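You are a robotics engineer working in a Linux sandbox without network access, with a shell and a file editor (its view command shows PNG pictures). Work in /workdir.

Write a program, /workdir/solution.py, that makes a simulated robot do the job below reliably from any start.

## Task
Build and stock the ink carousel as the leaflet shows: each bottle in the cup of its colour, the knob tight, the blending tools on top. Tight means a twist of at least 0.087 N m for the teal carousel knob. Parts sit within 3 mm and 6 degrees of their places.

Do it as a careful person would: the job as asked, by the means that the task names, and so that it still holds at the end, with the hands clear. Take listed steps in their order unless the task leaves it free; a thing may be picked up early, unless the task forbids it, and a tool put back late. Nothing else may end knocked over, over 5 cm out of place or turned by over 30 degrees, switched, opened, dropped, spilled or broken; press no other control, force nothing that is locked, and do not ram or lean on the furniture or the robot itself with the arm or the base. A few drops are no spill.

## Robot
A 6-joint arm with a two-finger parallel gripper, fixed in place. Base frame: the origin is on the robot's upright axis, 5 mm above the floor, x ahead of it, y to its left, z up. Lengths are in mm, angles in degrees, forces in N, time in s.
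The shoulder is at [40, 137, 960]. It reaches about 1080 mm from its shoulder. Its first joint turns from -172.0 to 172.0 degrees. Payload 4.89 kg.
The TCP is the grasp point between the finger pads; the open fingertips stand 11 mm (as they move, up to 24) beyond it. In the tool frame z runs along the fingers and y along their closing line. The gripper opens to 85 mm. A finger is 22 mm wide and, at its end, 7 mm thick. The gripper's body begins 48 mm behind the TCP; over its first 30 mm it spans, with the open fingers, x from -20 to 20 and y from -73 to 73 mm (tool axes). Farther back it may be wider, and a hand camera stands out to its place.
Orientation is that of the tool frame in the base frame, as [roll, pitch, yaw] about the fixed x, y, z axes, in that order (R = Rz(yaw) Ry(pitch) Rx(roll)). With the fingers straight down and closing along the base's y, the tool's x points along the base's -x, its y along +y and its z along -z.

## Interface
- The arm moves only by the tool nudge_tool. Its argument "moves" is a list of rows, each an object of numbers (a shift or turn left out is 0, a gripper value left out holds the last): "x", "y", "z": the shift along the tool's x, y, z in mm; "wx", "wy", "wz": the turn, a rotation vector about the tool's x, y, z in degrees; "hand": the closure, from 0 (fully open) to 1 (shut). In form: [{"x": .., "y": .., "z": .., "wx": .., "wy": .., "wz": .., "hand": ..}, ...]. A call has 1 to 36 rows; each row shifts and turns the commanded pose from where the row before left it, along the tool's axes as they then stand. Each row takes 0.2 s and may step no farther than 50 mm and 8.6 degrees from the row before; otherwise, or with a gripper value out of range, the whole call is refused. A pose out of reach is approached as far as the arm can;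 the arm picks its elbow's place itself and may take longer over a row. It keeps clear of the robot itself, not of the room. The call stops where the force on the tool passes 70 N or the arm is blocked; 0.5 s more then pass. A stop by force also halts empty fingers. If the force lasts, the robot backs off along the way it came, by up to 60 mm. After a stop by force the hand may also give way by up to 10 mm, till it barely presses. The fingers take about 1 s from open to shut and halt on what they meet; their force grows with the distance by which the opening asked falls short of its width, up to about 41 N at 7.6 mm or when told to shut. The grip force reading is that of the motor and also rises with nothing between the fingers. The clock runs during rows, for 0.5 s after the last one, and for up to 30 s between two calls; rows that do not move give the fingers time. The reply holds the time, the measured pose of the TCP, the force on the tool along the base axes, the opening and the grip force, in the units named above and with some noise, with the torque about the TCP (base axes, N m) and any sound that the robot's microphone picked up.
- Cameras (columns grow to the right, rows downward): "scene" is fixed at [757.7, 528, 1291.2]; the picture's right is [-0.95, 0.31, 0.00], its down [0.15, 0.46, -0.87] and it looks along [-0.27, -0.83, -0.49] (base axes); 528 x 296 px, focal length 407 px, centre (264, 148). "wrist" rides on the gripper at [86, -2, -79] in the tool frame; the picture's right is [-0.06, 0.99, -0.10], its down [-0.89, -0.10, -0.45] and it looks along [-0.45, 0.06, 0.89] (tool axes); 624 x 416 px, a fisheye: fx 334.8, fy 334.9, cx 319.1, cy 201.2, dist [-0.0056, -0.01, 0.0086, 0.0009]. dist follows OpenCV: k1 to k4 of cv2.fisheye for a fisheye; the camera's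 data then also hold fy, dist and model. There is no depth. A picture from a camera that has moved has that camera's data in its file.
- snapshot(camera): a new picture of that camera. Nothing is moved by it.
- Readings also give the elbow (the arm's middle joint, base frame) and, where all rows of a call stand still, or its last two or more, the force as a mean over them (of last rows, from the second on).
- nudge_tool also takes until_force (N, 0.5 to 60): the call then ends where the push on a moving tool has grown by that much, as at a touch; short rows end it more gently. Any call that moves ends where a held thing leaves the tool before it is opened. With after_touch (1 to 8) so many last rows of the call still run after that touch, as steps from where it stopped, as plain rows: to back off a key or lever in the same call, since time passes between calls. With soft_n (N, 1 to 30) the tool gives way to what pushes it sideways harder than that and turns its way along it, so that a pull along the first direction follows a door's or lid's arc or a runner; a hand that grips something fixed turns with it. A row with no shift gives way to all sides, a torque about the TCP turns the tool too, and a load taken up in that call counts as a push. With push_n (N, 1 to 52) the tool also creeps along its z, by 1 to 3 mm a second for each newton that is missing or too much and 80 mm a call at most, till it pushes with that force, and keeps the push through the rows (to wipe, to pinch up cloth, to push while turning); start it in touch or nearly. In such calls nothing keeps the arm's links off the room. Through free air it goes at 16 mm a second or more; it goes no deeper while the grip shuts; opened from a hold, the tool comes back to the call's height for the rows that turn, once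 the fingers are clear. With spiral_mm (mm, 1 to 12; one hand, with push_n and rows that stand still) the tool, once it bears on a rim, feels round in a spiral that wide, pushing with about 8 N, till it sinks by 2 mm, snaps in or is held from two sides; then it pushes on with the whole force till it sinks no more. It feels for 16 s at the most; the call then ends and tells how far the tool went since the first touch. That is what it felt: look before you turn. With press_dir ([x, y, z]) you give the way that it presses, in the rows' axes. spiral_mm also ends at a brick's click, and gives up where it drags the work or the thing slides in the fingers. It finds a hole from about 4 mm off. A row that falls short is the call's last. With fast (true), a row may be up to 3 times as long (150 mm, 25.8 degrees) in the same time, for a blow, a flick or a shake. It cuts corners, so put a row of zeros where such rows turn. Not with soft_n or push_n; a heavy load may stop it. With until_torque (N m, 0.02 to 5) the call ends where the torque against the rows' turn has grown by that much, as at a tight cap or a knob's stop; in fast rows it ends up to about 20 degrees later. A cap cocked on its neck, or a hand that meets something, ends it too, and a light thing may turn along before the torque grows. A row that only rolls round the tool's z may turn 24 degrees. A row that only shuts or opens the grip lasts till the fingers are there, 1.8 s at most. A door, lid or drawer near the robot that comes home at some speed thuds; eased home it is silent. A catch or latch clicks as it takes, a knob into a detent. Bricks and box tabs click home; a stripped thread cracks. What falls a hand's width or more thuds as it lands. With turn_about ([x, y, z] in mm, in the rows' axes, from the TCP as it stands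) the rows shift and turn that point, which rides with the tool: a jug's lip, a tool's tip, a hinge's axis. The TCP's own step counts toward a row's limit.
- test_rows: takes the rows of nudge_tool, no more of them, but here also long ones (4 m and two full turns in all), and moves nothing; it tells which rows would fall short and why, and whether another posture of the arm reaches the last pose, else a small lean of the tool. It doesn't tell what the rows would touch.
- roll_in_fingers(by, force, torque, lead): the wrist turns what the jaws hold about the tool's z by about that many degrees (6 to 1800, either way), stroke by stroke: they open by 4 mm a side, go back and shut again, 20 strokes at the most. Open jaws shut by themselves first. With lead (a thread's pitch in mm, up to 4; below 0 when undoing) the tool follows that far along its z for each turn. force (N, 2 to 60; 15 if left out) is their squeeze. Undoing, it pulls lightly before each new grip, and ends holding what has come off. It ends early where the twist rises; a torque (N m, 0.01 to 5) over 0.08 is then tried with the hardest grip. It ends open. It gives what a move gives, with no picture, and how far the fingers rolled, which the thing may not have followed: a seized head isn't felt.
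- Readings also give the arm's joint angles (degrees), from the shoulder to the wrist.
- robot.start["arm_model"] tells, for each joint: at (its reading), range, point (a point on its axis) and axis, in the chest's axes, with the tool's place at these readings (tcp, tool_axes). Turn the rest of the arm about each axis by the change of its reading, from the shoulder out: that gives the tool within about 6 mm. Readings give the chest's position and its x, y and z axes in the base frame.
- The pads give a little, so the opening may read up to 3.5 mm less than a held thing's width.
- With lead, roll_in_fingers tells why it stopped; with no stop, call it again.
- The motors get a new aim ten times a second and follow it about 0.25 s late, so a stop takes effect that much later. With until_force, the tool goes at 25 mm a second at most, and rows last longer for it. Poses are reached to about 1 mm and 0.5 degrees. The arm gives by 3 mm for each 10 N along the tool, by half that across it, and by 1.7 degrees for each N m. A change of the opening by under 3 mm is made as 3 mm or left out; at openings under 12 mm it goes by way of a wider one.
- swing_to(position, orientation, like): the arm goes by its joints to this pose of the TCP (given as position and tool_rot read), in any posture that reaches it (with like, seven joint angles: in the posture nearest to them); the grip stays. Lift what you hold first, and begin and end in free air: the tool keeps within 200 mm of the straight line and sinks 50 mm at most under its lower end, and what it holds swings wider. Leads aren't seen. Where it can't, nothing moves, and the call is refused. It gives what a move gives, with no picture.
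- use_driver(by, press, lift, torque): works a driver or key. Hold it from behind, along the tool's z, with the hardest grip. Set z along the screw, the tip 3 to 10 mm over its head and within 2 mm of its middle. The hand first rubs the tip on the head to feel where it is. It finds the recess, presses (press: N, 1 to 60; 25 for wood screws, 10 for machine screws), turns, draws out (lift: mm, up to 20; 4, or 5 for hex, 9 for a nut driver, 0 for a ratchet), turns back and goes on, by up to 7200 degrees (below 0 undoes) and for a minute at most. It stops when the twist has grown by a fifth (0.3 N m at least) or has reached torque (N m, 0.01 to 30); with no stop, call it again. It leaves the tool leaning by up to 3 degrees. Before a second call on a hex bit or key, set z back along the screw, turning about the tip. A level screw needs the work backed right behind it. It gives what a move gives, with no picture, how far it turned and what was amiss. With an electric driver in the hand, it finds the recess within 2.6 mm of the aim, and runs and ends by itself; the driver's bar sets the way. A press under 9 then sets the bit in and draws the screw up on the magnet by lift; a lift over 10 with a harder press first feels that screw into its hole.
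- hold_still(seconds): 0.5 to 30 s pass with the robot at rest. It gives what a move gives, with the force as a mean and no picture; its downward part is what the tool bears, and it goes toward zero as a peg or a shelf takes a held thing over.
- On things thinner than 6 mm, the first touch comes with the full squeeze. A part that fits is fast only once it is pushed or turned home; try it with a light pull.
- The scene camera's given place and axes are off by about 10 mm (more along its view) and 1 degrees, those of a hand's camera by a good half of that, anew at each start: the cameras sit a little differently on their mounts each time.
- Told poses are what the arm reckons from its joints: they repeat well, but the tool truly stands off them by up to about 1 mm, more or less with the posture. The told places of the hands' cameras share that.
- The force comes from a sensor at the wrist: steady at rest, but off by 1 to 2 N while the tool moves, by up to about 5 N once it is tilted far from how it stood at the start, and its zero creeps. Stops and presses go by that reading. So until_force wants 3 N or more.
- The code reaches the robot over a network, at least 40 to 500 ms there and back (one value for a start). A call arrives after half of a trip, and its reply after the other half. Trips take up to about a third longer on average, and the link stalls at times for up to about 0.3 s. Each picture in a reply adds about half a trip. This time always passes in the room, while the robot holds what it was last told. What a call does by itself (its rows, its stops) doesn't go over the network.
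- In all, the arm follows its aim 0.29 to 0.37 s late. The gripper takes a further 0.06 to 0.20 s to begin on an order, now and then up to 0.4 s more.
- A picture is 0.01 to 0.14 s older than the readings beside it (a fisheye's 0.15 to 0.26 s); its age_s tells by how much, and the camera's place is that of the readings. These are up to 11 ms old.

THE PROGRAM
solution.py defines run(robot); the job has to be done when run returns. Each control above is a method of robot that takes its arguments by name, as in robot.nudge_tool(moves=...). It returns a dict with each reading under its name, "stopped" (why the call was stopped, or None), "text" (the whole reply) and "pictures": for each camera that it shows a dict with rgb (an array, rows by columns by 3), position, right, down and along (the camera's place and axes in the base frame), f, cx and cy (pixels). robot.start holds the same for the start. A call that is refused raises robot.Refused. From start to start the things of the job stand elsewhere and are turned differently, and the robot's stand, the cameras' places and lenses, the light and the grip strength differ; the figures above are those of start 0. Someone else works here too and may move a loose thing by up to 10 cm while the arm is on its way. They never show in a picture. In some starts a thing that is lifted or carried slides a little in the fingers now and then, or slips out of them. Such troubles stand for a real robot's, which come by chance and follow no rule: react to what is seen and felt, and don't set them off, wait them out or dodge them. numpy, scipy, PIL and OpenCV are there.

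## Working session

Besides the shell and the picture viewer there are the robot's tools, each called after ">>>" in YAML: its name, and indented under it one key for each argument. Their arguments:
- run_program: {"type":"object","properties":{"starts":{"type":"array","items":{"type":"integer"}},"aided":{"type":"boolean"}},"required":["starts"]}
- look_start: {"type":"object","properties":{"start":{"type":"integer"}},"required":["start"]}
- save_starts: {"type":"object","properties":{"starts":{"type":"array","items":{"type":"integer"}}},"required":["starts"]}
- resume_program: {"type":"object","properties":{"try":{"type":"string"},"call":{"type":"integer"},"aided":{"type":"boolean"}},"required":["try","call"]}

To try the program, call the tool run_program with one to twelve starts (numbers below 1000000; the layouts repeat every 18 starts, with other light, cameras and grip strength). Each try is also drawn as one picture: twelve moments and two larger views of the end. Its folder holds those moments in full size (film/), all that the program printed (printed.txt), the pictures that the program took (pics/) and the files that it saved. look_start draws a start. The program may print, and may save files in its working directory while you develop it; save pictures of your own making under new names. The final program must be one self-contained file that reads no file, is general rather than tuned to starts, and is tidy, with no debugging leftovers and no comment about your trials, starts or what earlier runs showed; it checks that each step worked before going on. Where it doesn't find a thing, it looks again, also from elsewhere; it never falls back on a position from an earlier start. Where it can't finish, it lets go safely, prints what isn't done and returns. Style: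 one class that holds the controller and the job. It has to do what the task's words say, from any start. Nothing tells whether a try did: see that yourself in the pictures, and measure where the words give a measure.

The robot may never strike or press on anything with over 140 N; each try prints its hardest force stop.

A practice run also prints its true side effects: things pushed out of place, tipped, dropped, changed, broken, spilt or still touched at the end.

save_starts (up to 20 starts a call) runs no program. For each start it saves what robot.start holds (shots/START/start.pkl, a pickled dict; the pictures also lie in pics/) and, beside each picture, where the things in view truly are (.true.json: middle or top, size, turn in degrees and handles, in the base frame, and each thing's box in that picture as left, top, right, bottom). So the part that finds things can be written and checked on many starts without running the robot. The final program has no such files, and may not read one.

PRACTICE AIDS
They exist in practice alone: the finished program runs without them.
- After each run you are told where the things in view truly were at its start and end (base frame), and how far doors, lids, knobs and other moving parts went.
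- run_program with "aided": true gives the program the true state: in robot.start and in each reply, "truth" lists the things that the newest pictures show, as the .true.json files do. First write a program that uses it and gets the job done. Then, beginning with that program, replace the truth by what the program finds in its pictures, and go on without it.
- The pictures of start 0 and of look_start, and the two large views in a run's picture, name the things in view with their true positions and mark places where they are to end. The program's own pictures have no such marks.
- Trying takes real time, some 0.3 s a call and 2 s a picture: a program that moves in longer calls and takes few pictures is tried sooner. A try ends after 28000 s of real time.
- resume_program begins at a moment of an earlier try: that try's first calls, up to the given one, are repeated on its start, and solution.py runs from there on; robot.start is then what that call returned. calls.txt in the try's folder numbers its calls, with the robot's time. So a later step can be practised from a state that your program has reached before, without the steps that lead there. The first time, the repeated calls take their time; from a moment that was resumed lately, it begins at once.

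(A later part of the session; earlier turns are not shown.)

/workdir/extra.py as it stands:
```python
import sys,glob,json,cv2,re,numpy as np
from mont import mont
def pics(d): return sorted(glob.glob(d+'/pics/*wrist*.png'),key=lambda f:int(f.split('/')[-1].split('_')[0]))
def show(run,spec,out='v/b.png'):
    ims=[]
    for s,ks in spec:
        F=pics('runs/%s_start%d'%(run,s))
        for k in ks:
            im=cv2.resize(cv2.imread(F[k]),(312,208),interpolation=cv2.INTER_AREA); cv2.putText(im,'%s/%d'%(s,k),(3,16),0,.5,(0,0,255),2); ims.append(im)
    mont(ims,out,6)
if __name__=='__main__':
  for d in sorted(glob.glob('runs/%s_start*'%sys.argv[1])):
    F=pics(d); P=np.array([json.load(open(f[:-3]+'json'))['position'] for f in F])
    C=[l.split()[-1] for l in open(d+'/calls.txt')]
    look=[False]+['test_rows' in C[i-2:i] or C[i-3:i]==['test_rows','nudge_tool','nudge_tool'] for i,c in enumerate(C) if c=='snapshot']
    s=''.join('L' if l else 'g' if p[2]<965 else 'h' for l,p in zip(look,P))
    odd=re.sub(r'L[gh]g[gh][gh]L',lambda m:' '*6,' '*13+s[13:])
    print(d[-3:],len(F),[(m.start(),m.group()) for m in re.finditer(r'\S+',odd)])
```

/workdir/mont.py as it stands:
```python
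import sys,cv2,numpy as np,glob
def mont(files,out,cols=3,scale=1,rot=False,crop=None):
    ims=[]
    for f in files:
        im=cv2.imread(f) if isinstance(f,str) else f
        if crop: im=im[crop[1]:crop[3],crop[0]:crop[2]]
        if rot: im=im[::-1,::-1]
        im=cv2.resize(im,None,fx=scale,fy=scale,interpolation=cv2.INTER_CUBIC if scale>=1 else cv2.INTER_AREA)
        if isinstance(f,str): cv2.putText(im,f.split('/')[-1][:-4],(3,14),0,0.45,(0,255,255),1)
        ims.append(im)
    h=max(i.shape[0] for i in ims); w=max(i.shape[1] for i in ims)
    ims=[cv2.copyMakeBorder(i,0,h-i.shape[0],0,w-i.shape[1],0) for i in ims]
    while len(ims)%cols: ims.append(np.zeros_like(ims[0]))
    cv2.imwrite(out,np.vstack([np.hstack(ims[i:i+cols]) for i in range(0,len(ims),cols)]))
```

>>> run_program:
  starts: [129,136,137,138,139,140,141,142,143]

```text
start 129: the program ran to its end; ended at 1709 s after 944 calls; force stops 0; side effects: none; picture: runs/038_start129/film.png
truly, at the start (base frame, mm): carousel foot middle [209.0, -607.0, 831.0], turned -151.0 degrees; large carousel tray middle [-15.0, -639.0, 765.0], turned -151.0 degrees; black spacer tube middle [392.0, -680.0, 777.0], turned 3.0 degrees; small carousel tray middle [-165.0, -736.0, 761.0], turned 137.0 degrees; brass glide ring middle [342.0, -345.0, 752.0], turned -60.0 degrees; brass glide ring middle [561.0, -494.0, 752.0], turned -61.0 degrees; sealed red ink bottle middle [365.0, -593.0, 782.0], turned -65.0 degrees; sealed orange ink bottle middle [37.0, -787.0, 782.0], turned -166.0 degrees; sealed yellow ink bottle middle [69.0, -952.0, 782.0], turned 167.0 degrees; sealed green ink bottle middle [274.0, -695.0, 782.0], turned 36.0 degrees; sealed teal ink bottle middle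 [250.0, -742.0, 782.0], turned -40.0 degrees; sealed blue ink bottle middle [484.0, -312.0, 782.0], turned -75.0 degrees; sealed purple ink bottle middle [104.0, -477.0, 782.0], turned -163.0 degrees; sealed pink ink bottle middle [146.0, -780.0, 782.0], turned 61.0 degrees; sealed brown ink bottle middle [374.0, -409.0, 782.0], turned 145.0 degrees; sealed grey ink bottle middle [193.0, -408.0, 782.0], turned -14.0 degrees
truly, at the end (base frame, mm): carousel foot middle [209.0, -607.0, 831.0], turned -151.0 degrees; large carousel tray middle [210.0, -607.0, 789.0], turned -126.0 degrees; black spacer tube middle [210.0, -607.0, 836.0], turned -15.0 degrees; small carousel tray middle [209.0, -607.0, 888.0], turned -125.0 degrees; sealed red ink bottle middle [158.0, -570.0, 811.0], turned -74.0 degrees; sealed orange ink bottle middle [147.0, -607.0, 811.0], turned -175.0 degrees; sealed yellow ink bottle middle [158.0, -645.0, 811.0], turned -130.0 degrees; sealed green ink bottle middle [190.0, -668.0, 811.0], turned -27.0 degrees; sealed teal ink bottle middle [229.0, -668.0, 811.0], turned -59.0 degrees; sealed blue ink bottle middle [261.0, -644.0, 811.0], turned -107.0 degrees; sealed purple ink bottle middle [273.0, -608.0, 811.0], turned -117.0 degrees; sealed pink ink bottle middle [261.0, -571.0, 811.0], turned 60.0 degrees; sealed brown ink bottle middle [229.0, -548.0, 811.0], turned 172.0 degrees; sealed grey ink bottle middle [190.0, -548.0, 811.0], turned -32.0 degrees; wooden blending tool middle [203.0, -567.0, 916.0], turned -79.0 degrees; wooden blending tool middle [215.0, -646.0, 916.0], turned -14.0 degrees
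The knob is tight at 0.20 N m.
The carousel is built and stocked.

start 136: the program ran to its end; ended at 1416 s after 706 calls; force stops 0; side effects: none; picture: runs/038_start136/film.png
truly, at the start (base frame, mm): carousel foot middle [376.0, -564.0, 824.0], turned -140.0 degrees; large carousel tray middle [182.0, -666.0, 753.0], turned -135.0 degrees; black spacer tube middle [335.0, -926.0, 766.0], turned 129.0 degrees; small carousel tray middle [3.0, -778.0, 749.0], turned -126.0 degrees; brass glide ring middle [704.0, -409.0, 739.0], turned 178.0 degrees; brass glide ring middle [285.0, -478.0, 739.0], turned -138.0 degrees; sealed red ink bottle middle [515.0, -514.0, 772.0], turned -151.0 degrees; sealed orange ink bottle middle [584.0, -366.0, 772.0], turned -35.0 degrees; sealed yellow ink bottle middle [447.0, -661.0, 772.0], turned 99.0 degrees; sealed green ink bottle middle [253.0, -913.0, 772.0], turned 41.0 degrees; sealed teal ink bottle middle [239.0, -514.0, 772.0], turned 90.0 degrees; sealed blue ink bottle middle [317.0, -402.0, 772.0], turned -31.0 degrees; sealed purple ink bottle middle [135.0, -988.0, 772.0], turned -97.0 degrees; sealed pink ink bottle middle [566.0, -215.0, 772.0], turned 67.0 degrees; sealed brown ink bottle middle [493.0, -552.0, 772.0], turned -136.0 degrees; sealed grey ink bottle middle [283.0, -776.0, 772.0], turned 150.0 degrees
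truly, at the end (base frame, mm): carousel foot middle [377.0, -565.0, 824.0], turned -140.0 degrees; large carousel tray middle [377.0, -565.0, 779.0], turned -118.0 degrees; black spacer tube middle [377.0, -565.0, 830.0], turned 138.0 degrees; small carousel tray middle [377.0, -565.0, 886.0], turned -89.0 degrees; sealed red ink bottle middle [317.0, -533.0, 803.0], turned -161.0 degrees; sealed orange ink bottle middle [309.0, -574.0, 803.0], turned -33.0 degrees; sealed yellow ink bottle middle [327.0, -612.0, 803.0], turned 157.0 degrees; sealed green ink bottle middle [365.0, -632.0, 803.0], turned 140.0 degrees; sealed teal ink bottle middle [407.0, -627.0, 803.0], turned 79.0 degrees; sealed blue ink bottle middle [438.0, -598.0, 803.0], turned -30.0 degrees; sealed purple ink bottle middle [445.0, -557.0, 803.0], turned -91.0 degrees; sealed pink ink bottle middle [426.0, -518.0, 803.0], turned 21.0 degrees; sealed brown ink bottle middle [389.0, -497.0, 803.0], turned -39.0 degrees; sealed grey ink bottle middle [348.0, -503.0, 803.0], turned 138.0 degrees; wooden blending tool middle [408.0, -534.0, 916.0], turned 145.0 degrees; wooden blending tool middle [347.0, -597.0, 916.0], turned 154.0 degrees
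The knob is tight at 0.33 N m.
The carousel is built and stocked.

start 137: the program ran to its end; ended at 1567 s after 746 calls; force stops 0; side effects: none; picture: runs/038_start137/film.png
truly, at the start (base frame, mm): carousel foot middle [582.0, -430.0, 827.0], turned -115.0 degrees; large carousel tray middle [338.0, -753.0, 761.0], turned -106.0 degrees; black spacer tube middle [457.0, -432.0, 773.0], turned -50.0 degrees; small carousel tray middle [453.0, -624.0, 757.0], turned -114.0 degrees; brass glide ring middle [675.0, -164.0, 747.0], turned -7.0 degrees; brass glide ring middle [900.0, -272.0, 747.0], turned -79.0 degrees; sealed red ink bottle middle [604.0, -672.0, 778.0], turned -45.0 degrees; sealed orange ink bottle middle [754.0, -439.0, 778.0], turned -156.0 degrees; sealed yellow ink bottle middle [658.0, -612.0, 778.0], turned -148.0 degrees; sealed green ink bottle middle [642.0, -268.0, 778.0], turned 72.0 degrees; sealed teal ink bottle middle [690.0, -112.0, 778.0], turned 67.0 degrees; sealed blue ink bottle middle [535.0, -179.0, 778.0], turned 40.0 degrees; sealed purple ink bottle middle [523.0, -325.0, 778.0], turned -81.0 degrees; sealed pink ink bottle middle [585.0, -849.0, 778.0], turned -41.0 degrees; sealed brown ink bottle middle [808.0, -232.0, 778.0], turned 72.0 degrees; sealed grey ink bottle middle [526.0, -827.0, 778.0], turned 110.0 degrees
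truly, at the end (base frame, mm): carousel foot middle [585.0, -430.0, 827.0], turned -118.0 degrees; large carousel tray middle [585.0, -430.0, 785.0], turned -84.0 degrees; black spacer tube middle [585.0, -430.0, 833.0], turned -42.0 degrees; small carousel tray middle [585.0, -430.0, 885.0], turned -99.0 degrees; sealed red ink bottle middle [522.0, -437.0, 807.0], turned -31.0 degrees; sealed orange ink bottle middle [538.0, -473.0, 807.0], turned -121.0 degrees; sealed yellow ink bottle middle [571.0, -493.0, 807.0], turned 128.0 degrees; sealed green ink bottle middle [611.0, -489.0, 807.0], turned 5.0 degrees; sealed teal ink bottle middle [641.0, -462.0, 807.0], turned 19.0 degrees; sealed blue ink bottle middle [649.0, -424.0, 807.0], turned 27.0 degrees; sealed purple ink bottle middle [633.0, -388.0, 807.0], turned -48.0 degrees; sealed pink ink bottle middle [599.0, -368.0, 807.0], turned -28.0 degrees; sealed brown ink bottle middle [560.0, -371.0, 807.0], turned 108.0 degrees; sealed grey ink bottle middle [530.0, -398.0, 807.0], turned 126.0 degrees; wooden blending tool middle [610.0, -464.0, 913.0], turned 172.0 degrees; wooden blending tool middle [553.0, -454.0, 913.0], turned -40.0 degrees
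The knob is tight at 0.35 N m.
The carousel is built and stocked.

start 138: the program ran to its end; ended at 1301 s after 685 calls; force stops 0; side effects: none; picture: runs/038_start138/film.png
truly, at the start (base frame, mm): carousel foot middle [350.0, -654.0, 811.0], turned 134.0 degrees; large carousel tray middle [-25.0, -755.0, 748.0], turned -145.0 degrees; black spacer tube middle [707.0, -478.0, 760.0], turned -137.0 degrees; small carousel tray middle [175.0, -719.0, 744.0], turned -144.0 degrees; brass glide ring middle [495.0, -561.0, 735.0], turned 172.0 degrees; brass glide ring middle [376.0, -456.0, 735.0], turned 148.0 degrees; sealed red ink bottle middle [400.0, -527.0, 764.0], turned 151.0 degrees; sealed orange ink bottle middle [618.0, -522.0, 764.0], turned 44.0 degrees; sealed yellow ink bottle middle [586.0, -563.0, 764.0], turned -65.0 degrees; sealed green ink bottle middle [142.0, -888.0, 764.0], turned 89.0 degrees; sealed teal ink bottle middle [24.0, -912.0, 764.0], turned 29.0 degrees; sealed blue ink bottle middle [382.0, -786.0, 764.0], turned -34.0 degrees; sealed purple ink bottle middle [213.0, -1009.0, 764.0], turned -43.0 degrees; sealed pink ink bottle middle [698.0, -307.0, 764.0], turned -120.0 degrees; sealed brown ink bottle middle [638.0, -399.0, 764.0], turned 95.0 degrees; sealed grey ink bottle middle [573.0, -684.0, 764.0], turned -41.0 degrees
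truly, at the end (base frame, mm): carousel foot middle [349.0, -655.0, 811.0], turned 131.0 degrees; large carousel tray middle [349.0, -656.0, 771.0], turned -115.0 degrees; black spacer tube middle [349.0, -656.0, 817.0], turned -175.0 degrees; small carousel tray middle [349.0, -655.0, 867.0], turned -136.0 degrees; sealed red ink bottle middle [293.0, -630.0, 793.0], turned 146.0 degrees; sealed orange ink bottle middle [289.0, -668.0, 793.0], turned 60.0 degrees; sealed green ink bottle middle [342.0, -717.0, 793.0], turned 47.0 degrees; sealed blue ink bottle middle [405.0, -682.0, 793.0], turned -32.0 degrees; sealed purple ink bottle middle [410.0, -644.0, 793.0], turned -41.0 degrees; sealed pink ink bottle middle [391.0, -611.0, 793.0], turned -162.0 degrees; sealed brown ink bottle middle [357.0, -595.0, 793.0], turned 113.0 degrees; sealed grey ink bottle middle [319.0, -602.0, 793.0], turned -77.0 degrees; wooden blending tool middle [309.0, -655.0, 894.0], turned 94.0 degrees; wooden blending tool middle [349.0, -694.0, 894.0], turned -94.0 degrees; wooden blending tool middle [349.0, -616.0, 894.0], turned 17.0 degrees; wooden blending tool middle [389.0, -657.0, 894.0], turned -10.0 degrees
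The knob is tight at 0.21 N m.
The carousel is built and stocked.

start 139: the program ran to its end; ended at 1381 s after 722 calls; force stops 0; side effects: none; picture: runs/038_start139/film.png
truly, at the start (base frame, mm): carousel foot middle [433.0, -639.0, 829.0], turned -138.0 degrees; large carousel tray middle [255.0, -697.0, 763.0], turned -166.0 degrees; black spacer tube middle [186.0, -974.0, 775.0], turned 114.0 degrees; small carousel tray middle [53.0, -828.0, 759.0], turned 147.0 degrees; brass glide ring middle [599.0, -477.0, 749.0], turned -26.0 degrees; brass glide ring middle [645.0, -653.0, 749.0], turned -71.0 degrees; sealed red ink bottle middle [714.0, -604.0, 780.0], turned -5.0 degrees; sealed orange ink bottle middle [298.0, -905.0, 780.0], turned 92.0 degrees; sealed yellow ink bottle middle [329.0, -509.0, 780.0], turned -108.0 degrees; sealed green ink bottle middle [493.0, -541.0, 780.0], turned 47.0 degrees; sealed teal ink bottle middle [86.0, -956.0, 780.0], turned -122.0 degrees; sealed blue ink bottle middle [274.0, -860.0, 780.0], turned -133.0 degrees; sealed purple ink bottle middle [487.0, -460.0, 780.0], turned 138.0 degrees; sealed pink ink bottle middle [787.0, -660.0, 780.0], turned 125.0 degrees; sealed brown ink bottle middle [395.0, -481.0, 780.0], turned -69.0 degrees; sealed grey ink bottle middle [642.0, -575.0, 780.0], turned 106.0 degrees
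truly, at the end (base frame, mm): carousel foot middle [387.0, -605.0, 829.0], turned -142.0 degrees; large carousel tray middle [387.0, -605.0, 787.0], turned -161.0 degrees; black spacer tube middle [387.0, -604.0, 835.0], turned 129.0 degrees; small carousel tray middle [387.0, -605.0, 888.0], turned 173.0 degrees; sealed red ink bottle middle [366.0, -545.0, 810.0], turned -59.0 degrees; sealed orange ink bottle middle [334.0, -568.0, 810.0], turned 92.0 degrees; sealed yellow ink bottle middle [323.0, -606.0, 810.0], turned -90.0 degrees; sealed green ink bottle middle [336.0, -644.0, 810.0], turned 91.0 degrees; sealed teal ink bottle middle [368.0, -667.0, 810.0], turned -23.0 degrees; sealed blue ink bottle middle [407.0, -667.0, 810.0], turned -157.0 degrees; sealed purple ink bottle middle [439.0, -643.0, 810.0], turned 128.0 degrees; sealed pink ink bottle middle [451.0, -605.0, 810.0], turned 91.0 degrees; sealed brown ink bottle middle [439.0, -567.0, 810.0], turned -68.0 degrees; sealed grey ink bottle middle [406.0, -543.0, 810.0], turned 21.0 degrees; wooden blending tool middle [355.0, -630.0, 916.0], turned 126.0 degrees; wooden blending tool middle [363.0, -572.0, 916.0], turned 32.0 degrees
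The knob is tight at 0.21 N m.
The carousel is built and stocked.

start 140: the program ran to its end; ended at 2625 s after 1733 calls; force stops 0; side effects: none; picture: runs/038_start140/film.png
truly, at the start (base frame, mm): carousel foot middle [208.0, -508.0, 824.0], turned 91.0 degrees; large carousel tray middle [78.0, -691.0, 758.0], turned -128.0 degrees; black spacer tube middle [34.0, -950.0, 770.0], turned -47.0 degrees; small carousel tray middle [-92.0, -819.0, 754.0], turned -155.0 degrees; brass glide ring middle [686.0, -347.0, 745.0], turned -52.0 degrees; brass glide ring middle [696.0, -593.0, 745.0], turned 79.0 degrees; sealed red ink bottle middle [573.0, -465.0, 775.0], turned -167.0 degrees; sealed orange ink bottle middle [473.0, -369.0, 775.0], turned 164.0 degrees; sealed yellow ink bottle middle [676.0, -670.0, 775.0], turned 28.0 degrees; sealed green ink bottle middle [128.0, -821.0, 775.0], turned -111.0 degrees; sealed teal ink bottle middle [529.0, -407.0, 775.0], turned -116.0 degrees; sealed blue ink bottle middle [341.0, -615.0, 775.0], turned -11.0 degrees; sealed purple ink bottle middle [500.0, -316.0, 775.0], turned 51.0 degrees; sealed pink ink bottle middle [294.0, -798.0, 775.0], turned -128.0 degrees; sealed brown ink bottle middle [433.0, -688.0, 775.0], turned 84.0 degrees; sealed grey ink bottle middle [308.0, -410.0, 775.0], turned -16.0 degrees
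truly, at the end (base frame, mm): carousel foot middle [208.0, -508.0, 824.0], turned 91.0 degrees; large carousel tray middle [209.0, -508.0, 782.0], turned -110.0 degrees; black spacer tube middle [209.0, -508.0, 830.0], turned -42.0 degrees; small carousel tray middle [209.0, -508.0, 882.0], turned -137.0 degrees; sealed red ink bottle middle [149.0, -486.0, 805.0], turned 174.0 degrees; sealed orange ink bottle middle [147.0, -526.0, 805.0], turned 166.0 degrees; sealed yellow ink bottle middle [170.0, -558.0, 805.0], turned -57.0 degrees; sealed green ink bottle middle [207.0, -572.0, 805.0], turned -141.0 degrees; sealed teal ink bottle middle [245.0, -561.0, 805.0], turned 172.0 degrees; sealed blue ink bottle middle [270.0, -530.0, 805.0], turned -5.0 degrees; sealed purple ink bottle middle [271.0, -490.0, 805.0], turned 69.0 degrees; sealed pink ink bottle middle [249.0, -457.0, 805.0], turned -130.0 degrees; sealed brown ink bottle middle [212.0, -444.0, 805.0], turned 143.0 degrees; sealed grey ink bottle middle [173.0, -455.0, 805.0], turned -47.0 degrees; wooden blending tool middle [168.0, -507.0, 910.0], turned -111.0 degrees; wooden blending tool middle [210.0, -468.0, 910.0], turned 110.0 degrees
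The knob is tight at 0.23 N m.
Stopped: the tool could not be put in its place
Not done, still to be put in place: tool, tool

start 141: the program ran to its end; ended at 1322 s after 738 calls; force stops 0; side effects: none; picture: runs/038_start141/film.png
truly, at the start (base frame, mm): carousel foot middle [442.0, -547.0, 831.0], turned -71.0 degrees; large carousel tray middle [110.0, -772.0, 760.0], turned -129.0 degrees; black spacer tube middle [455.0, -408.0, 773.0], turned 93.0 degrees; small carousel tray middle [275.0, -722.0, 756.0], turned -153.0 degrees; brass glide ring middle [836.0, -281.0, 746.0], turned -42.0 degrees; brass glide ring middle [628.0, -394.0, 746.0], turned -102.0 degrees; sealed red ink bottle middle [626.0, -664.0, 779.0], turned 111.0 degrees; sealed orange ink bottle middle [562.0, -618.0, 779.0], turned 139.0 degrees; sealed yellow ink bottle middle [716.0, -577.0, 779.0], turned -78.0 degrees; sealed green ink bottle middle [758.0, -511.0, 779.0], turned -19.0 degrees; sealed teal ink bottle middle [731.0, -354.0, 779.0], turned 112.0 degrees; sealed blue ink bottle middle [289.0, -894.0, 779.0], turned 15.0 degrees; sealed purple ink bottle middle [596.0, -488.0, 779.0], turned -154.0 degrees; sealed pink ink bottle middle [535.0, -724.0, 779.0], turned 99.0 degrees; sealed brown ink bottle middle [507.0, -637.0, 779.0], turned -29.0 degrees; sealed grey ink bottle middle [652.0, -588.0, 779.0], turned -162.0 degrees
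truly, at the end (base frame, mm): carousel foot middle [442.0, -548.0, 831.0], turned -71.0 degrees; large carousel tray middle [443.0, -548.0, 786.0], turned -92.0 degrees; black spacer tube middle [443.0, -548.0, 837.0], turned 94.0 degrees; small carousel tray middle [443.0, -548.0, 893.0], turned -136.0 degrees; sealed red ink bottle middle [373.0, -545.0, 810.0], turned 108.0 degrees; sealed orange ink bottle middle [385.0, -586.0, 810.0], turned -179.0 degrees; sealed yellow ink bottle middle [419.0, -612.0, 810.0], turned -161.0 degrees; sealed green ink bottle middle [461.0, -614.0, 810.0], turned -77.0 degrees; sealed teal ink bottle middle [497.0, -590.0, 810.0], turned 84.0 degrees; sealed blue ink bottle middle [512.0, -551.0, 810.0], turned -14.0 degrees; sealed purple ink bottle middle [499.0, -510.0, 810.0], turned -120.0 degrees; sealed pink ink bottle middle [466.0, -484.0, 810.0], turned 97.0 degrees; sealed brown ink bottle middle [425.0, -482.0, 810.0], turned -12.0 degrees; sealed grey ink bottle middle [389.0, -506.0, 810.0], turned -173.0 degrees; wooden blending tool middle [442.0, -504.0, 923.0], turned 38.0 degrees; wooden blending tool middle [442.0, -591.0, 923.0], turned -137.0 degrees
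The knob is tight at 0.49 N m.
The carousel is built and stocked.

start 142: the program ran to its end; ended at 1552 s after 769 calls; force stops 1, the hardest at 70 N; side effects: none; picture: runs/038_start142/film.png
truly, at the start (base frame, mm): carousel foot middle [648.0, -204.0, 822.0], turned 71.0 degrees; large carousel tray middle [550.0, -423.0, 749.0], turned -69.0 degrees; black spacer tube middle [500.0, -259.0, 763.0], turned -19.0 degrees; small carousel tray middle [505.0, -633.0, 745.0], turned -174.0 degrees; brass glide ring middle [775.0, 1.0, 735.0], turned 111.0 degrees; brass glide ring middle [637.0, 121.0, 735.0], turned -34.0 degrees; sealed red ink bottle middle [577.0, 47.0, 769.0], turned 67.0 degrees; sealed orange ink bottle middle [528.0, 1.0, 769.0], turned 64.0 degrees; sealed yellow ink bottle middle [627.0, -33.0, 769.0], turned -61.0 degrees; sealed green ink bottle middle [709.0, -412.0, 769.0], turned 120.0 degrees; sealed teal ink bottle middle [709.0, 229.0, 769.0], turned -89.0 degrees; sealed blue ink bottle middle [655.0, -603.0, 769.0], turned -19.0 degrees; sealed purple ink bottle middle [741.0, -609.0, 769.0], turned 39.0 degrees; sealed pink ink bottle middle [699.0, 158.0, 769.0], turned -117.0 degrees; sealed brown ink bottle middle [798.0, -240.0, 769.0], turned 140.0 degrees; sealed grey ink bottle middle [678.0, -532.0, 769.0], turned -61.0 degrees
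truly, at the end (base frame, mm): carousel foot middle [646.0, -202.0, 822.0], turned 71.0 degrees; large carousel tray middle [646.0, -202.0, 776.0], turned -50.0 degrees; black spacer tube middle [646.0, -201.0, 829.0], turned -3.0 degrees; small carousel tray middle [647.0, -202.0, 886.0], turned -121.0 degrees; sealed red ink bottle middle [592.0, -246.0, 801.0], turned 61.0 degrees; sealed orange ink bottle middle [629.0, -269.0, 801.0], turned 102.0 degrees; sealed green ink bottle middle [706.0, -239.0, 801.0], turned 105.0 degrees; sealed teal ink bottle middle [717.0, -197.0, 801.0], turned -122.0 degrees; sealed blue ink bottle middle [701.0, -157.0, 801.0], turned 23.0 degrees; sealed purple ink bottle middle [664.0, -134.0, 801.0], turned 62.0 degrees; sealed pink ink bottle middle [620.0, -136.0, 801.0], turned -141.0 degrees; sealed brown ink bottle middle [587.0, -163.0, 801.0], turned 152.0 degrees; sealed grey ink bottle middle [577.0, -206.0, 801.0], turned -40.0 degrees; wooden blending tool middle [658.0, -245.0, 917.0], turned 83.0 degrees; wooden blending tool middle [637.0, -158.0, 917.0], turned -133.0 degrees; wooden blending tool middle [603.0, -213.0, 917.0], turned -59.0 degrees
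The knob is tight at 0.52 N m.
The carousel is built and stocked.

start 143: the program ran to its end; ended at 1723 s after 895 calls; force stops 0; side effects: none; picture: runs/038_start143/film.png
truly, at the start (base frame, mm): carousel foot middle [386.0, -558.0, 836.0], turned -33.0 degrees; large carousel tray middle [170.0, -689.0, 766.0], turned -115.0 degrees; black spacer tube middle [278.0, -891.0, 779.0], turned 26.0 degrees; small carousel tray middle [-9.0, -789.0, 762.0], turned 130.0 degrees; brass glide ring middle [618.0, -487.0, 752.0], turned 154.0 degrees; brass glide ring middle [600.0, -225.0, 752.0], turned 92.0 degrees; sealed red ink bottle middle [97.0, -873.0, 784.0], turned -29.0 degrees; sealed orange ink bottle middle [368.0, -790.0, 784.0], turned 74.0 degrees; sealed yellow ink bottle middle [751.0, -547.0, 784.0], turned -99.0 degrees; sealed green ink bottle middle [589.0, -442.0, 784.0], turned 21.0 degrees; sealed teal ink bottle middle [528.0, -645.0, 784.0], turned -84.0 degrees; sealed blue ink bottle middle [368.0, -413.0, 784.0], turned 40.0 degrees; sealed purple ink bottle middle [61.0, -966.0, 784.0], turned 139.0 degrees; sealed pink ink bottle middle [448.0, -672.0, 784.0], turned -87.0 degrees; sealed brown ink bottle middle [476.0, -437.0, 784.0], turned -74.0 degrees; sealed grey ink bottle middle [580.0, -606.0, 784.0], turned 52.0 degrees
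truly, at the end (base frame, mm): carousel foot middle [386.0, -558.0, 836.0], turned -33.0 degrees; large carousel tray middle [387.0, -558.0, 791.0], turned -90.0 degrees; black spacer tube middle [387.0, -558.0, 842.0], turned 34.0 degrees; small carousel tray middle [387.0, -558.0, 897.0], turned 163.0 degrees; sealed red ink bottle middle [319.0, -558.0, 815.0], turned 17.0 degrees; sealed orange ink bottle middle [332.0, -598.0, 815.0], turned 138.0 degrees; sealed yellow ink bottle middle [366.0, -623.0, 815.0], turned 172.0 degrees; sealed green ink bottle middle [407.0, -623.0, 815.0], turned -24.0 degrees; sealed teal ink bottle middle [442.0, -598.0, 815.0], turned -90.0 degrees; sealed blue ink bottle middle [454.0, -558.0, 815.0], turned 58.0 degrees; sealed purple ink bottle middle [441.0, -518.0, 815.0], turned 155.0 degrees; sealed pink ink bottle middle [407.0, -494.0, 815.0], turned -86.0 degrees; sealed brown ink bottle middle [365.0, -493.0, 815.0], turned -13.0 degrees; sealed grey ink bottle middle [332.0, -518.0, 815.0], turned 42.0 degrees; wooden blending tool middle [407.0, -597.0, 927.0], turned 79.0 degrees; wooden blending tool middle [425.0, -538.0, 927.0], turned -111.0 degrees
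The knob is tight at 0.23 N m.
The carousel is built and stocked.
```

```bash
cd /workdir && python extra.py 038; grep -n -i "stop\|force" runs/038_start142/calls.txt | head; tail -3 runs/038_start140/calls.txt; sed -n 70,200p src/dev.py
```

```text
129 187 [(13, 'L'), (62, 'LgghLLLLLLLLLLLLLLLLLLLLLLLLLLLLL'), (101, 'LgghLLLL'), (145, 'LLL'), (184, 'LLL')]
136 140 [(13, 'L'), (98, 'LLL'), (137, 'LLL')]
137 140 [(13, 'L'), (98, 'LLL'), (137, 'LLL')]
138 140 [(13, 'L'), (98, 'LLL'), (137, 'LLL')]
139 145 [(13, 'LLLLL'), (90, 'LgghhhL'), (103, 'LLL'), (142, 'LLL')]
140 295 [(13, 'L'), (20, 'LgghhgghggghgLgLLgghhgL'), (61, 'LgghLLLL'), (81, 'LgghLLLL'), (95, 'LgghLLLLLLLL'), (143, 'LgghhhLLLL'), (177, 'LgghLLLLLLLL'), (195, 'LLLL'), (205, 'LLLL'), (215, 'LLLL'), (225, 'LLLL'), (235, 'LLLL'), (245, 'LLLL'), (255, 'LLLL'), (265, 'LLLL'), (275, 'LLLL'), (285, 'LLLL')]
141 149 [(13, 'L'), (92, 'LgghhhLLLL'), (108, 'LL'), (146, 'LLL')]
142 156 [(13, 'L'), (92, 'LgggLLLL'), (106, 'LLLLgghLLLL'), (153, 'LLL')]
143 179 [(13, 'LLgghLLLLLggLLLL'), (101, 'LgghhhLLgLLLLL'), (121, 'LLLLgghLLLL'), (150, 'LgghLLLL'), (176, 'LLL')]
1731 2622.2 s nudge_tool
1732 2622.4 s test_rows
1733 2624.5 s nudge_tool
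    def install(s,part):
        if part.name in PUSH and s.rng.random()<.5: s.inspect(part); s.push_clear(part)
        try: super().install(part)
        except RuntimeError as e:
            if not DROP: raise
            log('NOTE GAVE UP',e,'pic',len(s.pics)-1)
            gone=[p for p in s.parts if p.lost]
            s.parts=[p for p in s.parts if not p.lost and p is not part]
            for p in gone+[part]: p.mounted=True
            if any(p.kind not in ('bottle','tool') for p in gone+[part]): raise
    def lower(s,seat,rot,*a):
        if OFF and seat.carrier.mounted:
            e=polar(s.rng.uniform(.5,1)*OFF,s.rng.uniform(0,360)); s.held.base=s.held.base+e; s.hold(s.held); log('  offset',e); s.settle(*s.hover(seat,rot,seat.entry*s.scale+7))
        p=s.held; r=super().lower(seat,rot,*a); log('  lower',r,p.base-s.seat_place(seat,p.kind,p.rot)); return r
    def find_lost(s,part):
        L=[p for p in s.parts if p.lost]
        if L: log('  LOST',[(p.name,s.tr(p)) for p in L],'pic',len(s.pics)-1)
        t=time.process_time(); super().find_lost(part); log('  took %.0fs'%(time.process_time()-t))
    def recognise(s,f,v):
        L=[p for p in s.parts if p.lost]; super().recognise(f,v)
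        for p in L:
            if not p.lost: log('  FOUND',p.name,p.base,p.rot[:,2],'%.2f'%f.merit,s.tr(p),'pic',len(s.pics)-1)
for _n in ('take','catch_thread','screw_down','seated','set_aside','find_carousel'):
    def _w(s,*a,_n=_n,**k):
        r=getattr(CarouselBuilder,_n)(s,*a,**k)
        if not r or _n in ('catch_thread','screw_down','set_aside'): log('  '+_n.upper(),r,'pic',len(s.pics)-1)
        return r
    setattr(Dev,_n,_w)
def run(robot):
    b=Dev(robot); build=b.build
    def wrapped():
        try: build(); log('DONE')
        except Exception: log('FAILED',traceback.format_exc()[-700:]); raise
    b.build=wrapped
    try: b.run()
    finally: pickle.dump(b.pics,open('log.pkl','wb')); log('cpu %.0f'%time.process_time())
```

```bash
cd /workdir && cat src/40_plan.py
```

```text
    # ---------------------------------------------------------------- planning

    def clear_height(self):
        """The height above which the hand and what it holds pass over every part."""
        return max(self.surface(part)[:, 2].max() for part in self.carousel()) + 22

    def hand_points(self, opening):
        """Points on the hand in the tool frame: those on the pads, and the rest."""
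        boxes = self.finger_boxes(min(opening, FULL_OPENING)) + list(HAND_BOXES)
        return (np.concatenate([self.box_points(*box, 4) for box in boxes[:4]]),
                np.concatenate([self.box_points(*box, 8) for box in boxes[4:]]))

    @staticmethod
    def endwise(part, rot):
        return abs(part.rot[:, 2] @ rot[:, 1]) > 0.7

    def grip_width(self, part, rot):
        if self.endwise(part, rot):
            return self.shapes[part.kind].height * self.scale
        return (GRIPS[part.kind][2] if self.upright(part) else part.grip[1]) * self.scale

    def grip_position(self, part, rot):
        """Where the TCP goes to grip a part with the tool turned so."""
        (height, depth), axis = np.multiply(GRIPS[part.kind][:2], self.scale), part.rot[:, 2]
        point, slope = part.base + axis * height, axis @ rot
        if not self.upright(part):
            point = self.middle(part) if self.endwise(part, rot) else part.base + axis * part.grip[0] * self.scale
            depth, slope = min(point[2] - self.table - 2, 10.0), rot[2]
        sine, cosine = abs(slope[[0, 2]])
        from_side = min(11.0, 0.6 * depth / max(sine, 1e-6)) if self.upright(part) or self.endwise(part, rot) else 11.0
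        from_tip = (depth - from_side * sine) / cosine
        tip = self.fingertip(self.grip_width(part, rot))
        return point - rot @ [np.sign(slope[0]) * (from_side - 11), 0, tip - from_tip]

    def grips(self, part):
        """Families of tool orientations for gripping a part; within a family it sits alike in the hand."""
        axis = part.rot[:, 2]
        if not self.lying(part):
            lean = Rotation.align_vectors([axis * np.sign(axis[2])], [UP])[0].as_matrix()
            return [[lean @ pointing(heading, pitch) for heading in HEADINGS] for pitch in PITCHES]
        by_ends = self.shapes[part.kind].height * self.scale < FULL_OPENING - 5 and abs(axis[2]) < 0.2
        sides = (0, 180, 90, 270) if by_ends else (0, 180)
        return [[pointing(azimuth_of(axis) + side, pitch)] for side in sides for pitch in PITCHES + (54, -54)]

    def arm_cost(self, position, rot, tall_points):
        """How awkward a pose is for the arm; it is kept over the area that the parts show to be open."""
        arm = self.posture(position, rot)
        if min(arm.spare, self.posture(position + UP * 90, rot).spare) < 6 or abs(arm.roll) > 166:
            return np.inf
        corners = np.r_[[position - rot[:, 2] * 190], arm.chain]
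        links = np.concatenate([np.linspace(a, b, 4) for a, b in zip(corners, corners[1:])])
        gap = min(cdist(links, tall_points).min(), links[:, 2].min() - self.table) - LINK_RADIUS
        if gap < 5:
            return np.inf
        spots = np.r_[np.array([[0, 50, -55], [0, -50, -55], [85, 0, -100], [-40, 0, -110]]) @ rot.T + position, links]
        sizes = np.r_[np.full(4, 20.0), np.full(len(links), LINK_RADIUS)]
        outside = (spots[:, :2] @ self.open_area[:, :2].T + self.open_area[:, 2]).max(1) + sizes
        intrusion = (outside - 25 - 0.4 * (spots[:, 2] - self.table)).max()
        return (0.5 * max(intrusion, 0) + 0.6 * max(30 - gap, 0) + 0.3 * max(30 - arm.spare, 0)
                + max(-106 - arm.swing, 0) + 0.15 * max(330 - np.hypot(*arm.chain[1, :2]), 0)
                + 0.015 * abs(arm.roll) + 0.1 * max(abs(arm.roll) - 140, 0))

    def gap_above(self, points, obstacles):
        """The least gap between obstacles and points that come straight down to their places."""
        gap = 40.0
        for part in obstacles:
            shape, middle = self.shapes[part.kind], self.middle(part)
            size = np.hypot(shape.radius, shape.height / 2) * self.scale + 12
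            near = points[(np.linalg.norm((points - middle)[:, :2], axis=1) < size) & (points[:, 2] < middle[2] + size)]
            if len(near):
                rises = np.arange(0, max(middle[2] + size - near[:, 2].min(), 1), 7.0)
                gap = min(gap, self.distance(part, near + rises[:, None, None] * UP).min())
        return gap

    def failed_at(self, position, rot):
        """How often much the same pose has come to nothing."""
        return sum(np.linalg.norm(position - spot) < 15 and np.trace(rot.T @ attitude) > 2.8
                   for spot, attitude in self.failures)

    def best_pose(self, options, opening, obstacles, bound, stroke=None):
        """The cheapest of (cost, position, rot) options that is clear and in reach, if it costs less than the bound.

        With a stroke, the hand is to move on that way from the pose.
        """
        pads, rest = self.hand_points(opening)
        shifts = [np.zeros(3)] if stroke is None else np.linspace(0, stroke, 5)
        tall = np.concatenate([self.surface(part)[::4] for part in obstacles])
        tall = tall[tall[:, 2] > self.table + 50]
        options = sorted(((cost + max(self.arm_cost(position + shift, rot, tall) for shift in shifts[::4])
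                           + 30 * self.failed_at(position, rot), position, rot)
                          for cost, position, rot in options), key=lambda option: option[0])
        clear, refusals = [], 0
        while refusals < 10:
            if clear and (not options or clear[0][0] <= min(options[0][0], bound)):
                cost, position, rot = clear.pop(0)
                if cost >= bound:
                    break
                if self.reachable(self.way_to(position, rot) + [(position + shifts[-1], rot)]):
                    return Record(cost=cost, position=position, rot=rot)
                refusals += 1
            elif options and options[0][0] < bound:
                cost, position, rot = options.pop(0)
                points = np.r_[pads, rest] @ rot.T + position
                gap = min(self.gap_above(np.concatenate([points + shift for shift in shifts]), obstacles),
                          points[len(pads):, 2].min() - self.table)
                if gap > 2:
                    clear.append((cost + 2.5 * max(10 - gap, 0), position, rot))
                    clear.sort(key=lambda option: option[0])
            else:
                break
        return None

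    def plan_setting(self, part, position, rot, seat, obstacles, bound=WORST_COST):
        """The best pose for setting a part on a seat after gripping it at this pose."""
        axis = part.rot[:, 2] @ rot
        if self.endwise(part, rot):
            pitch = np.degrees(np.arcsin(-rot[2, 0])) if seat.tilt else np.inf
        else:
            pitch = min(wrap(np.degrees(np.arctan2(-axis[0], -axis[2])) + np.array([seat.tilt, -seat.tilt])), key=abs)
        cost = 0.2 * abs(pitch) + 3 * (pitch < -5) + 3 * abs(rot[2, 0]) + 12 * self.endwise(part, rot)
        if abs(pitch) > seat.most_pitch or cost >= bound:
            return None
        options, base, relative = [], (part.base - position) @ rot, rot.T @ part.rot
        for heading in HEADINGS + azimuth_of(seat.carrier.rot[:, 0]):
            setting = pointing(heading, pitch)
            place = self.seat_place(seat, part.kind, setting @ relative)
            crosswise = 8 * (1 + setting @ axis @ unit(place * [1, 1, 0])) if seat.tilt else 0.0
            options.append((cost + crosswise, place - setting @ base, setting))
        return self.best_pose(options, self.grip_width(part, rot) + RELEASE_PLAY, obstacles, bound)

    def plan(self, part, seat, ignored=()):
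        """The tool's orientations for taking a part and for setting it on a seat; None if there are none."""
        best, bound, obstacles = None, WORST_COST, self.others(part, *ignored)
        if self.gap_above(self.surface(part) + UP * 6, obstacles) < -1.5:
            return None
        for grip in [None] if self.upright(part) else TOPPLED_GRIPS[part.kind]:
            part.grip = grip
            for rots in self.grips(part):
                options = [(0.0, self.grip_position(part, rot), rot) for rot in rots]
                setting = self.plan_setting(part, *options[0][1:], seat, obstacles, bound)
                taking = setting and self.best_pose(options, self.grip_width(part, rots[0]) + GRIP_PLAY, obstacles,
                                                    bound - setting.cost)
                if taking:
                    best, bound = (taking.rot, setting.rot), taking.cost + setting.cost
            if best:
                break
        return best

    def blocker(self, part, seats):
        """A neighbour that has to go before the part can be taken to one of the seats; None if that doesn't help."""
        gaps = [(self.apart(other, part) - self.shapes[other.kind].radius, other) for other in self.others(part)
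                if not other.mounted or other.kind in ('bottle', 'tool')]
        near = [other for gap, other in sorted(gaps, key=lambda pair: pair[0])[:7] if gap < 120]
        for count, other in enumerate(near, 1):
            if any(self.plan(part, seat, near[:count]) for seat in seats):
                return other
        return None

    def room_at(self, spots, part):
        """The free room round a part at each of these spots on the table."""
        kept_free = self.shapes['large tray'].radius * self.scale + 30
        room = np.linalg.norm((spots - self.foot.base)[:, :2], axis=1) - kept_free
        for other in self.others(part):
            room = np.minimum(room, cdist(spots[:, :2], self.surface(other)[::5, :2]).min(1))
        return room - self.shapes[part.kind].radius * self.scale

    def plan_push(self, part):
        """A pose and a stroke for the shut fingers that slide a part along the table to more room."""
        best, bound, obstacles = None, WORST_COST, self.others(part)
        points, middle = self.surface(part), self.middle(part)
        height = min(points[:, 2].max() - self.table - 1, 12.0)
        for direction in np.arange(0, 360, 12):
            along = polar(1, direction)
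            way = points + np.linspace(10, PUSH_LENGTH, 7)[:, None, None] * along
            if min(self.distance(other, way).min() for other in obstacles) < -1.5:
                continue
            end = middle + along * PUSH_LENGTH
            cost = (30 - min(self.room_at(end[None], part)[0], 30) + max(np.hypot(*end[:2]) - 850, 0) / 4
                    + max((self.work_area @ np.r_[end[:2], 1]).max(), 0) / 2) / 2
            behind = np.r_[middle[:2], self.table + height] + along * (((points - middle) @ along).min() - 18)
            options = []
            for side, pitch, offset in product((90, -90), (0, 15, 27, 37), (-8, -4, 0, 4, 8)):
                rot = pointing(direction + side, pitch)
                from_tip = (height - 1.5 - (11 - offset) * abs(rot[2, 0])) / abs(rot[2, 2])
                if from_tip > 1:
                    options.append((cost + pitch / 10 + abs(offset) / 2,
                                    behind - rot @ [offset, 0, self.fingertip(0) - from_tip], rot))
            pose = cost < bound and self.best_pose(options, 0.0, obstacles, bound, along * (PUSH_LENGTH + 10))
            if pose:
                best, bound = (pose.position, pose.rot, along * (PUSH_LENGTH + 10)), pose.cost
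        return best

    @staticmethod
    def make_seat(carrier, offset, entry, tilt=0.0, most_pitch=56.0):
        """A place on a carrier, in nominal mm; a part meets the post or cup there `entry` above it."""
        return Record(carrier=carrier, offset=np.array(offset, float), entry=entry, tilt=tilt, most_pitch=most_pitch)

    def seat_place(self, seat, kind=None, rot=None):
        """Where the base of a part on this seat is."""
        place = seat.carrier.base + seat.carrier.rot @ seat.offset * self.scale
        if seat.tilt:
            return self.resting(kind, place, seat.tilt, azimuth_of(rot[:, 2])).base
        return place

    def free_seat(self, part, tilt=0.0):
        """A roomy spot on the table within easy reach, near the part if there is a choice."""
        spots = np.array([polar(radius, azimuth, self.table) for radius in range(565, 760 if tilt else 830, 15)
                          for azimuth in np.arange(LAST_AZIMUTH, 60, 1.5)])
        spots = spots[(spots[:, :2] @ self.work_area[:, :2].T + self.work_area[:, 2]).max(1) < -25]
        away = np.linalg.norm((spots - part.base)[:, :2], axis=1)
        merit = np.minimum(self.room_at(spots, part), 90 if tilt else 60) - 0.04 * away - 100 * (away < 60)
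        return self.make_seat(Record(base=spots[merit.argmax()], rot=np.eye(3), mounted=False), (0, 0, 0), 0, tilt)

    def raised(self, position, rot):
        """The pose above this one that clears all parts, drawn in toward the robot as far as its reach asks."""
        lowest = (np.concatenate(self.hand_points(self.opening)) @ rot[2]).min()
        if self.held is not None:
            lowest = min(lowest, ((self.surface(self.held) - self.position) @ self.rot @ rot[2]).min())
        position = np.r_[position[:2], max(self.clear_height() - lowest, position[2])]
        while self.posture(position, rot).spare < 12:
            position = position - polar(8, azimuth_of(position))
        return position, rot

    def way_to(self, position, rot):
        """The poses that lead up, across and straight down to a pose."""
        ends = []
        for spot, attitude in ((self.position, self.rot), (position, rot)):
            top = self.raised(spot, attitude)
            ends.append([(np.r_[spot[:2], min(spot[2] + 90, top[0][2])], attitude), top])
        across = [ends[0][1], ends[1][1]]
        turning = abs(self.attitude(*across[0]) - self.attitude(*across[1]))[0] > 60
        if turning or abs(wrap(azimuth_of(position) - azimuth_of(self.position))) > 45:
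            across = [(polar(np.clip(np.hypot(*spot[:2]), 610, 700), max(azimuth_of(spot), -65), spot[2]), attitude)
                      for spot, attitude in across]
            return ends[0] + across + ends[1][::-1] + [(position, rot)]
        return ends[0] + ends[1][::-1] + [(position, rot)]
```

```bash
cd /workdir && python - <<'E'
from extra import show
show('038',[(140,list(range(176,206)))],'v/a.png')
show('038',[(142,list(range(91,103))),(142,list(range(108,120)))],'v/b.png')
E
```

```text
(no output)
```

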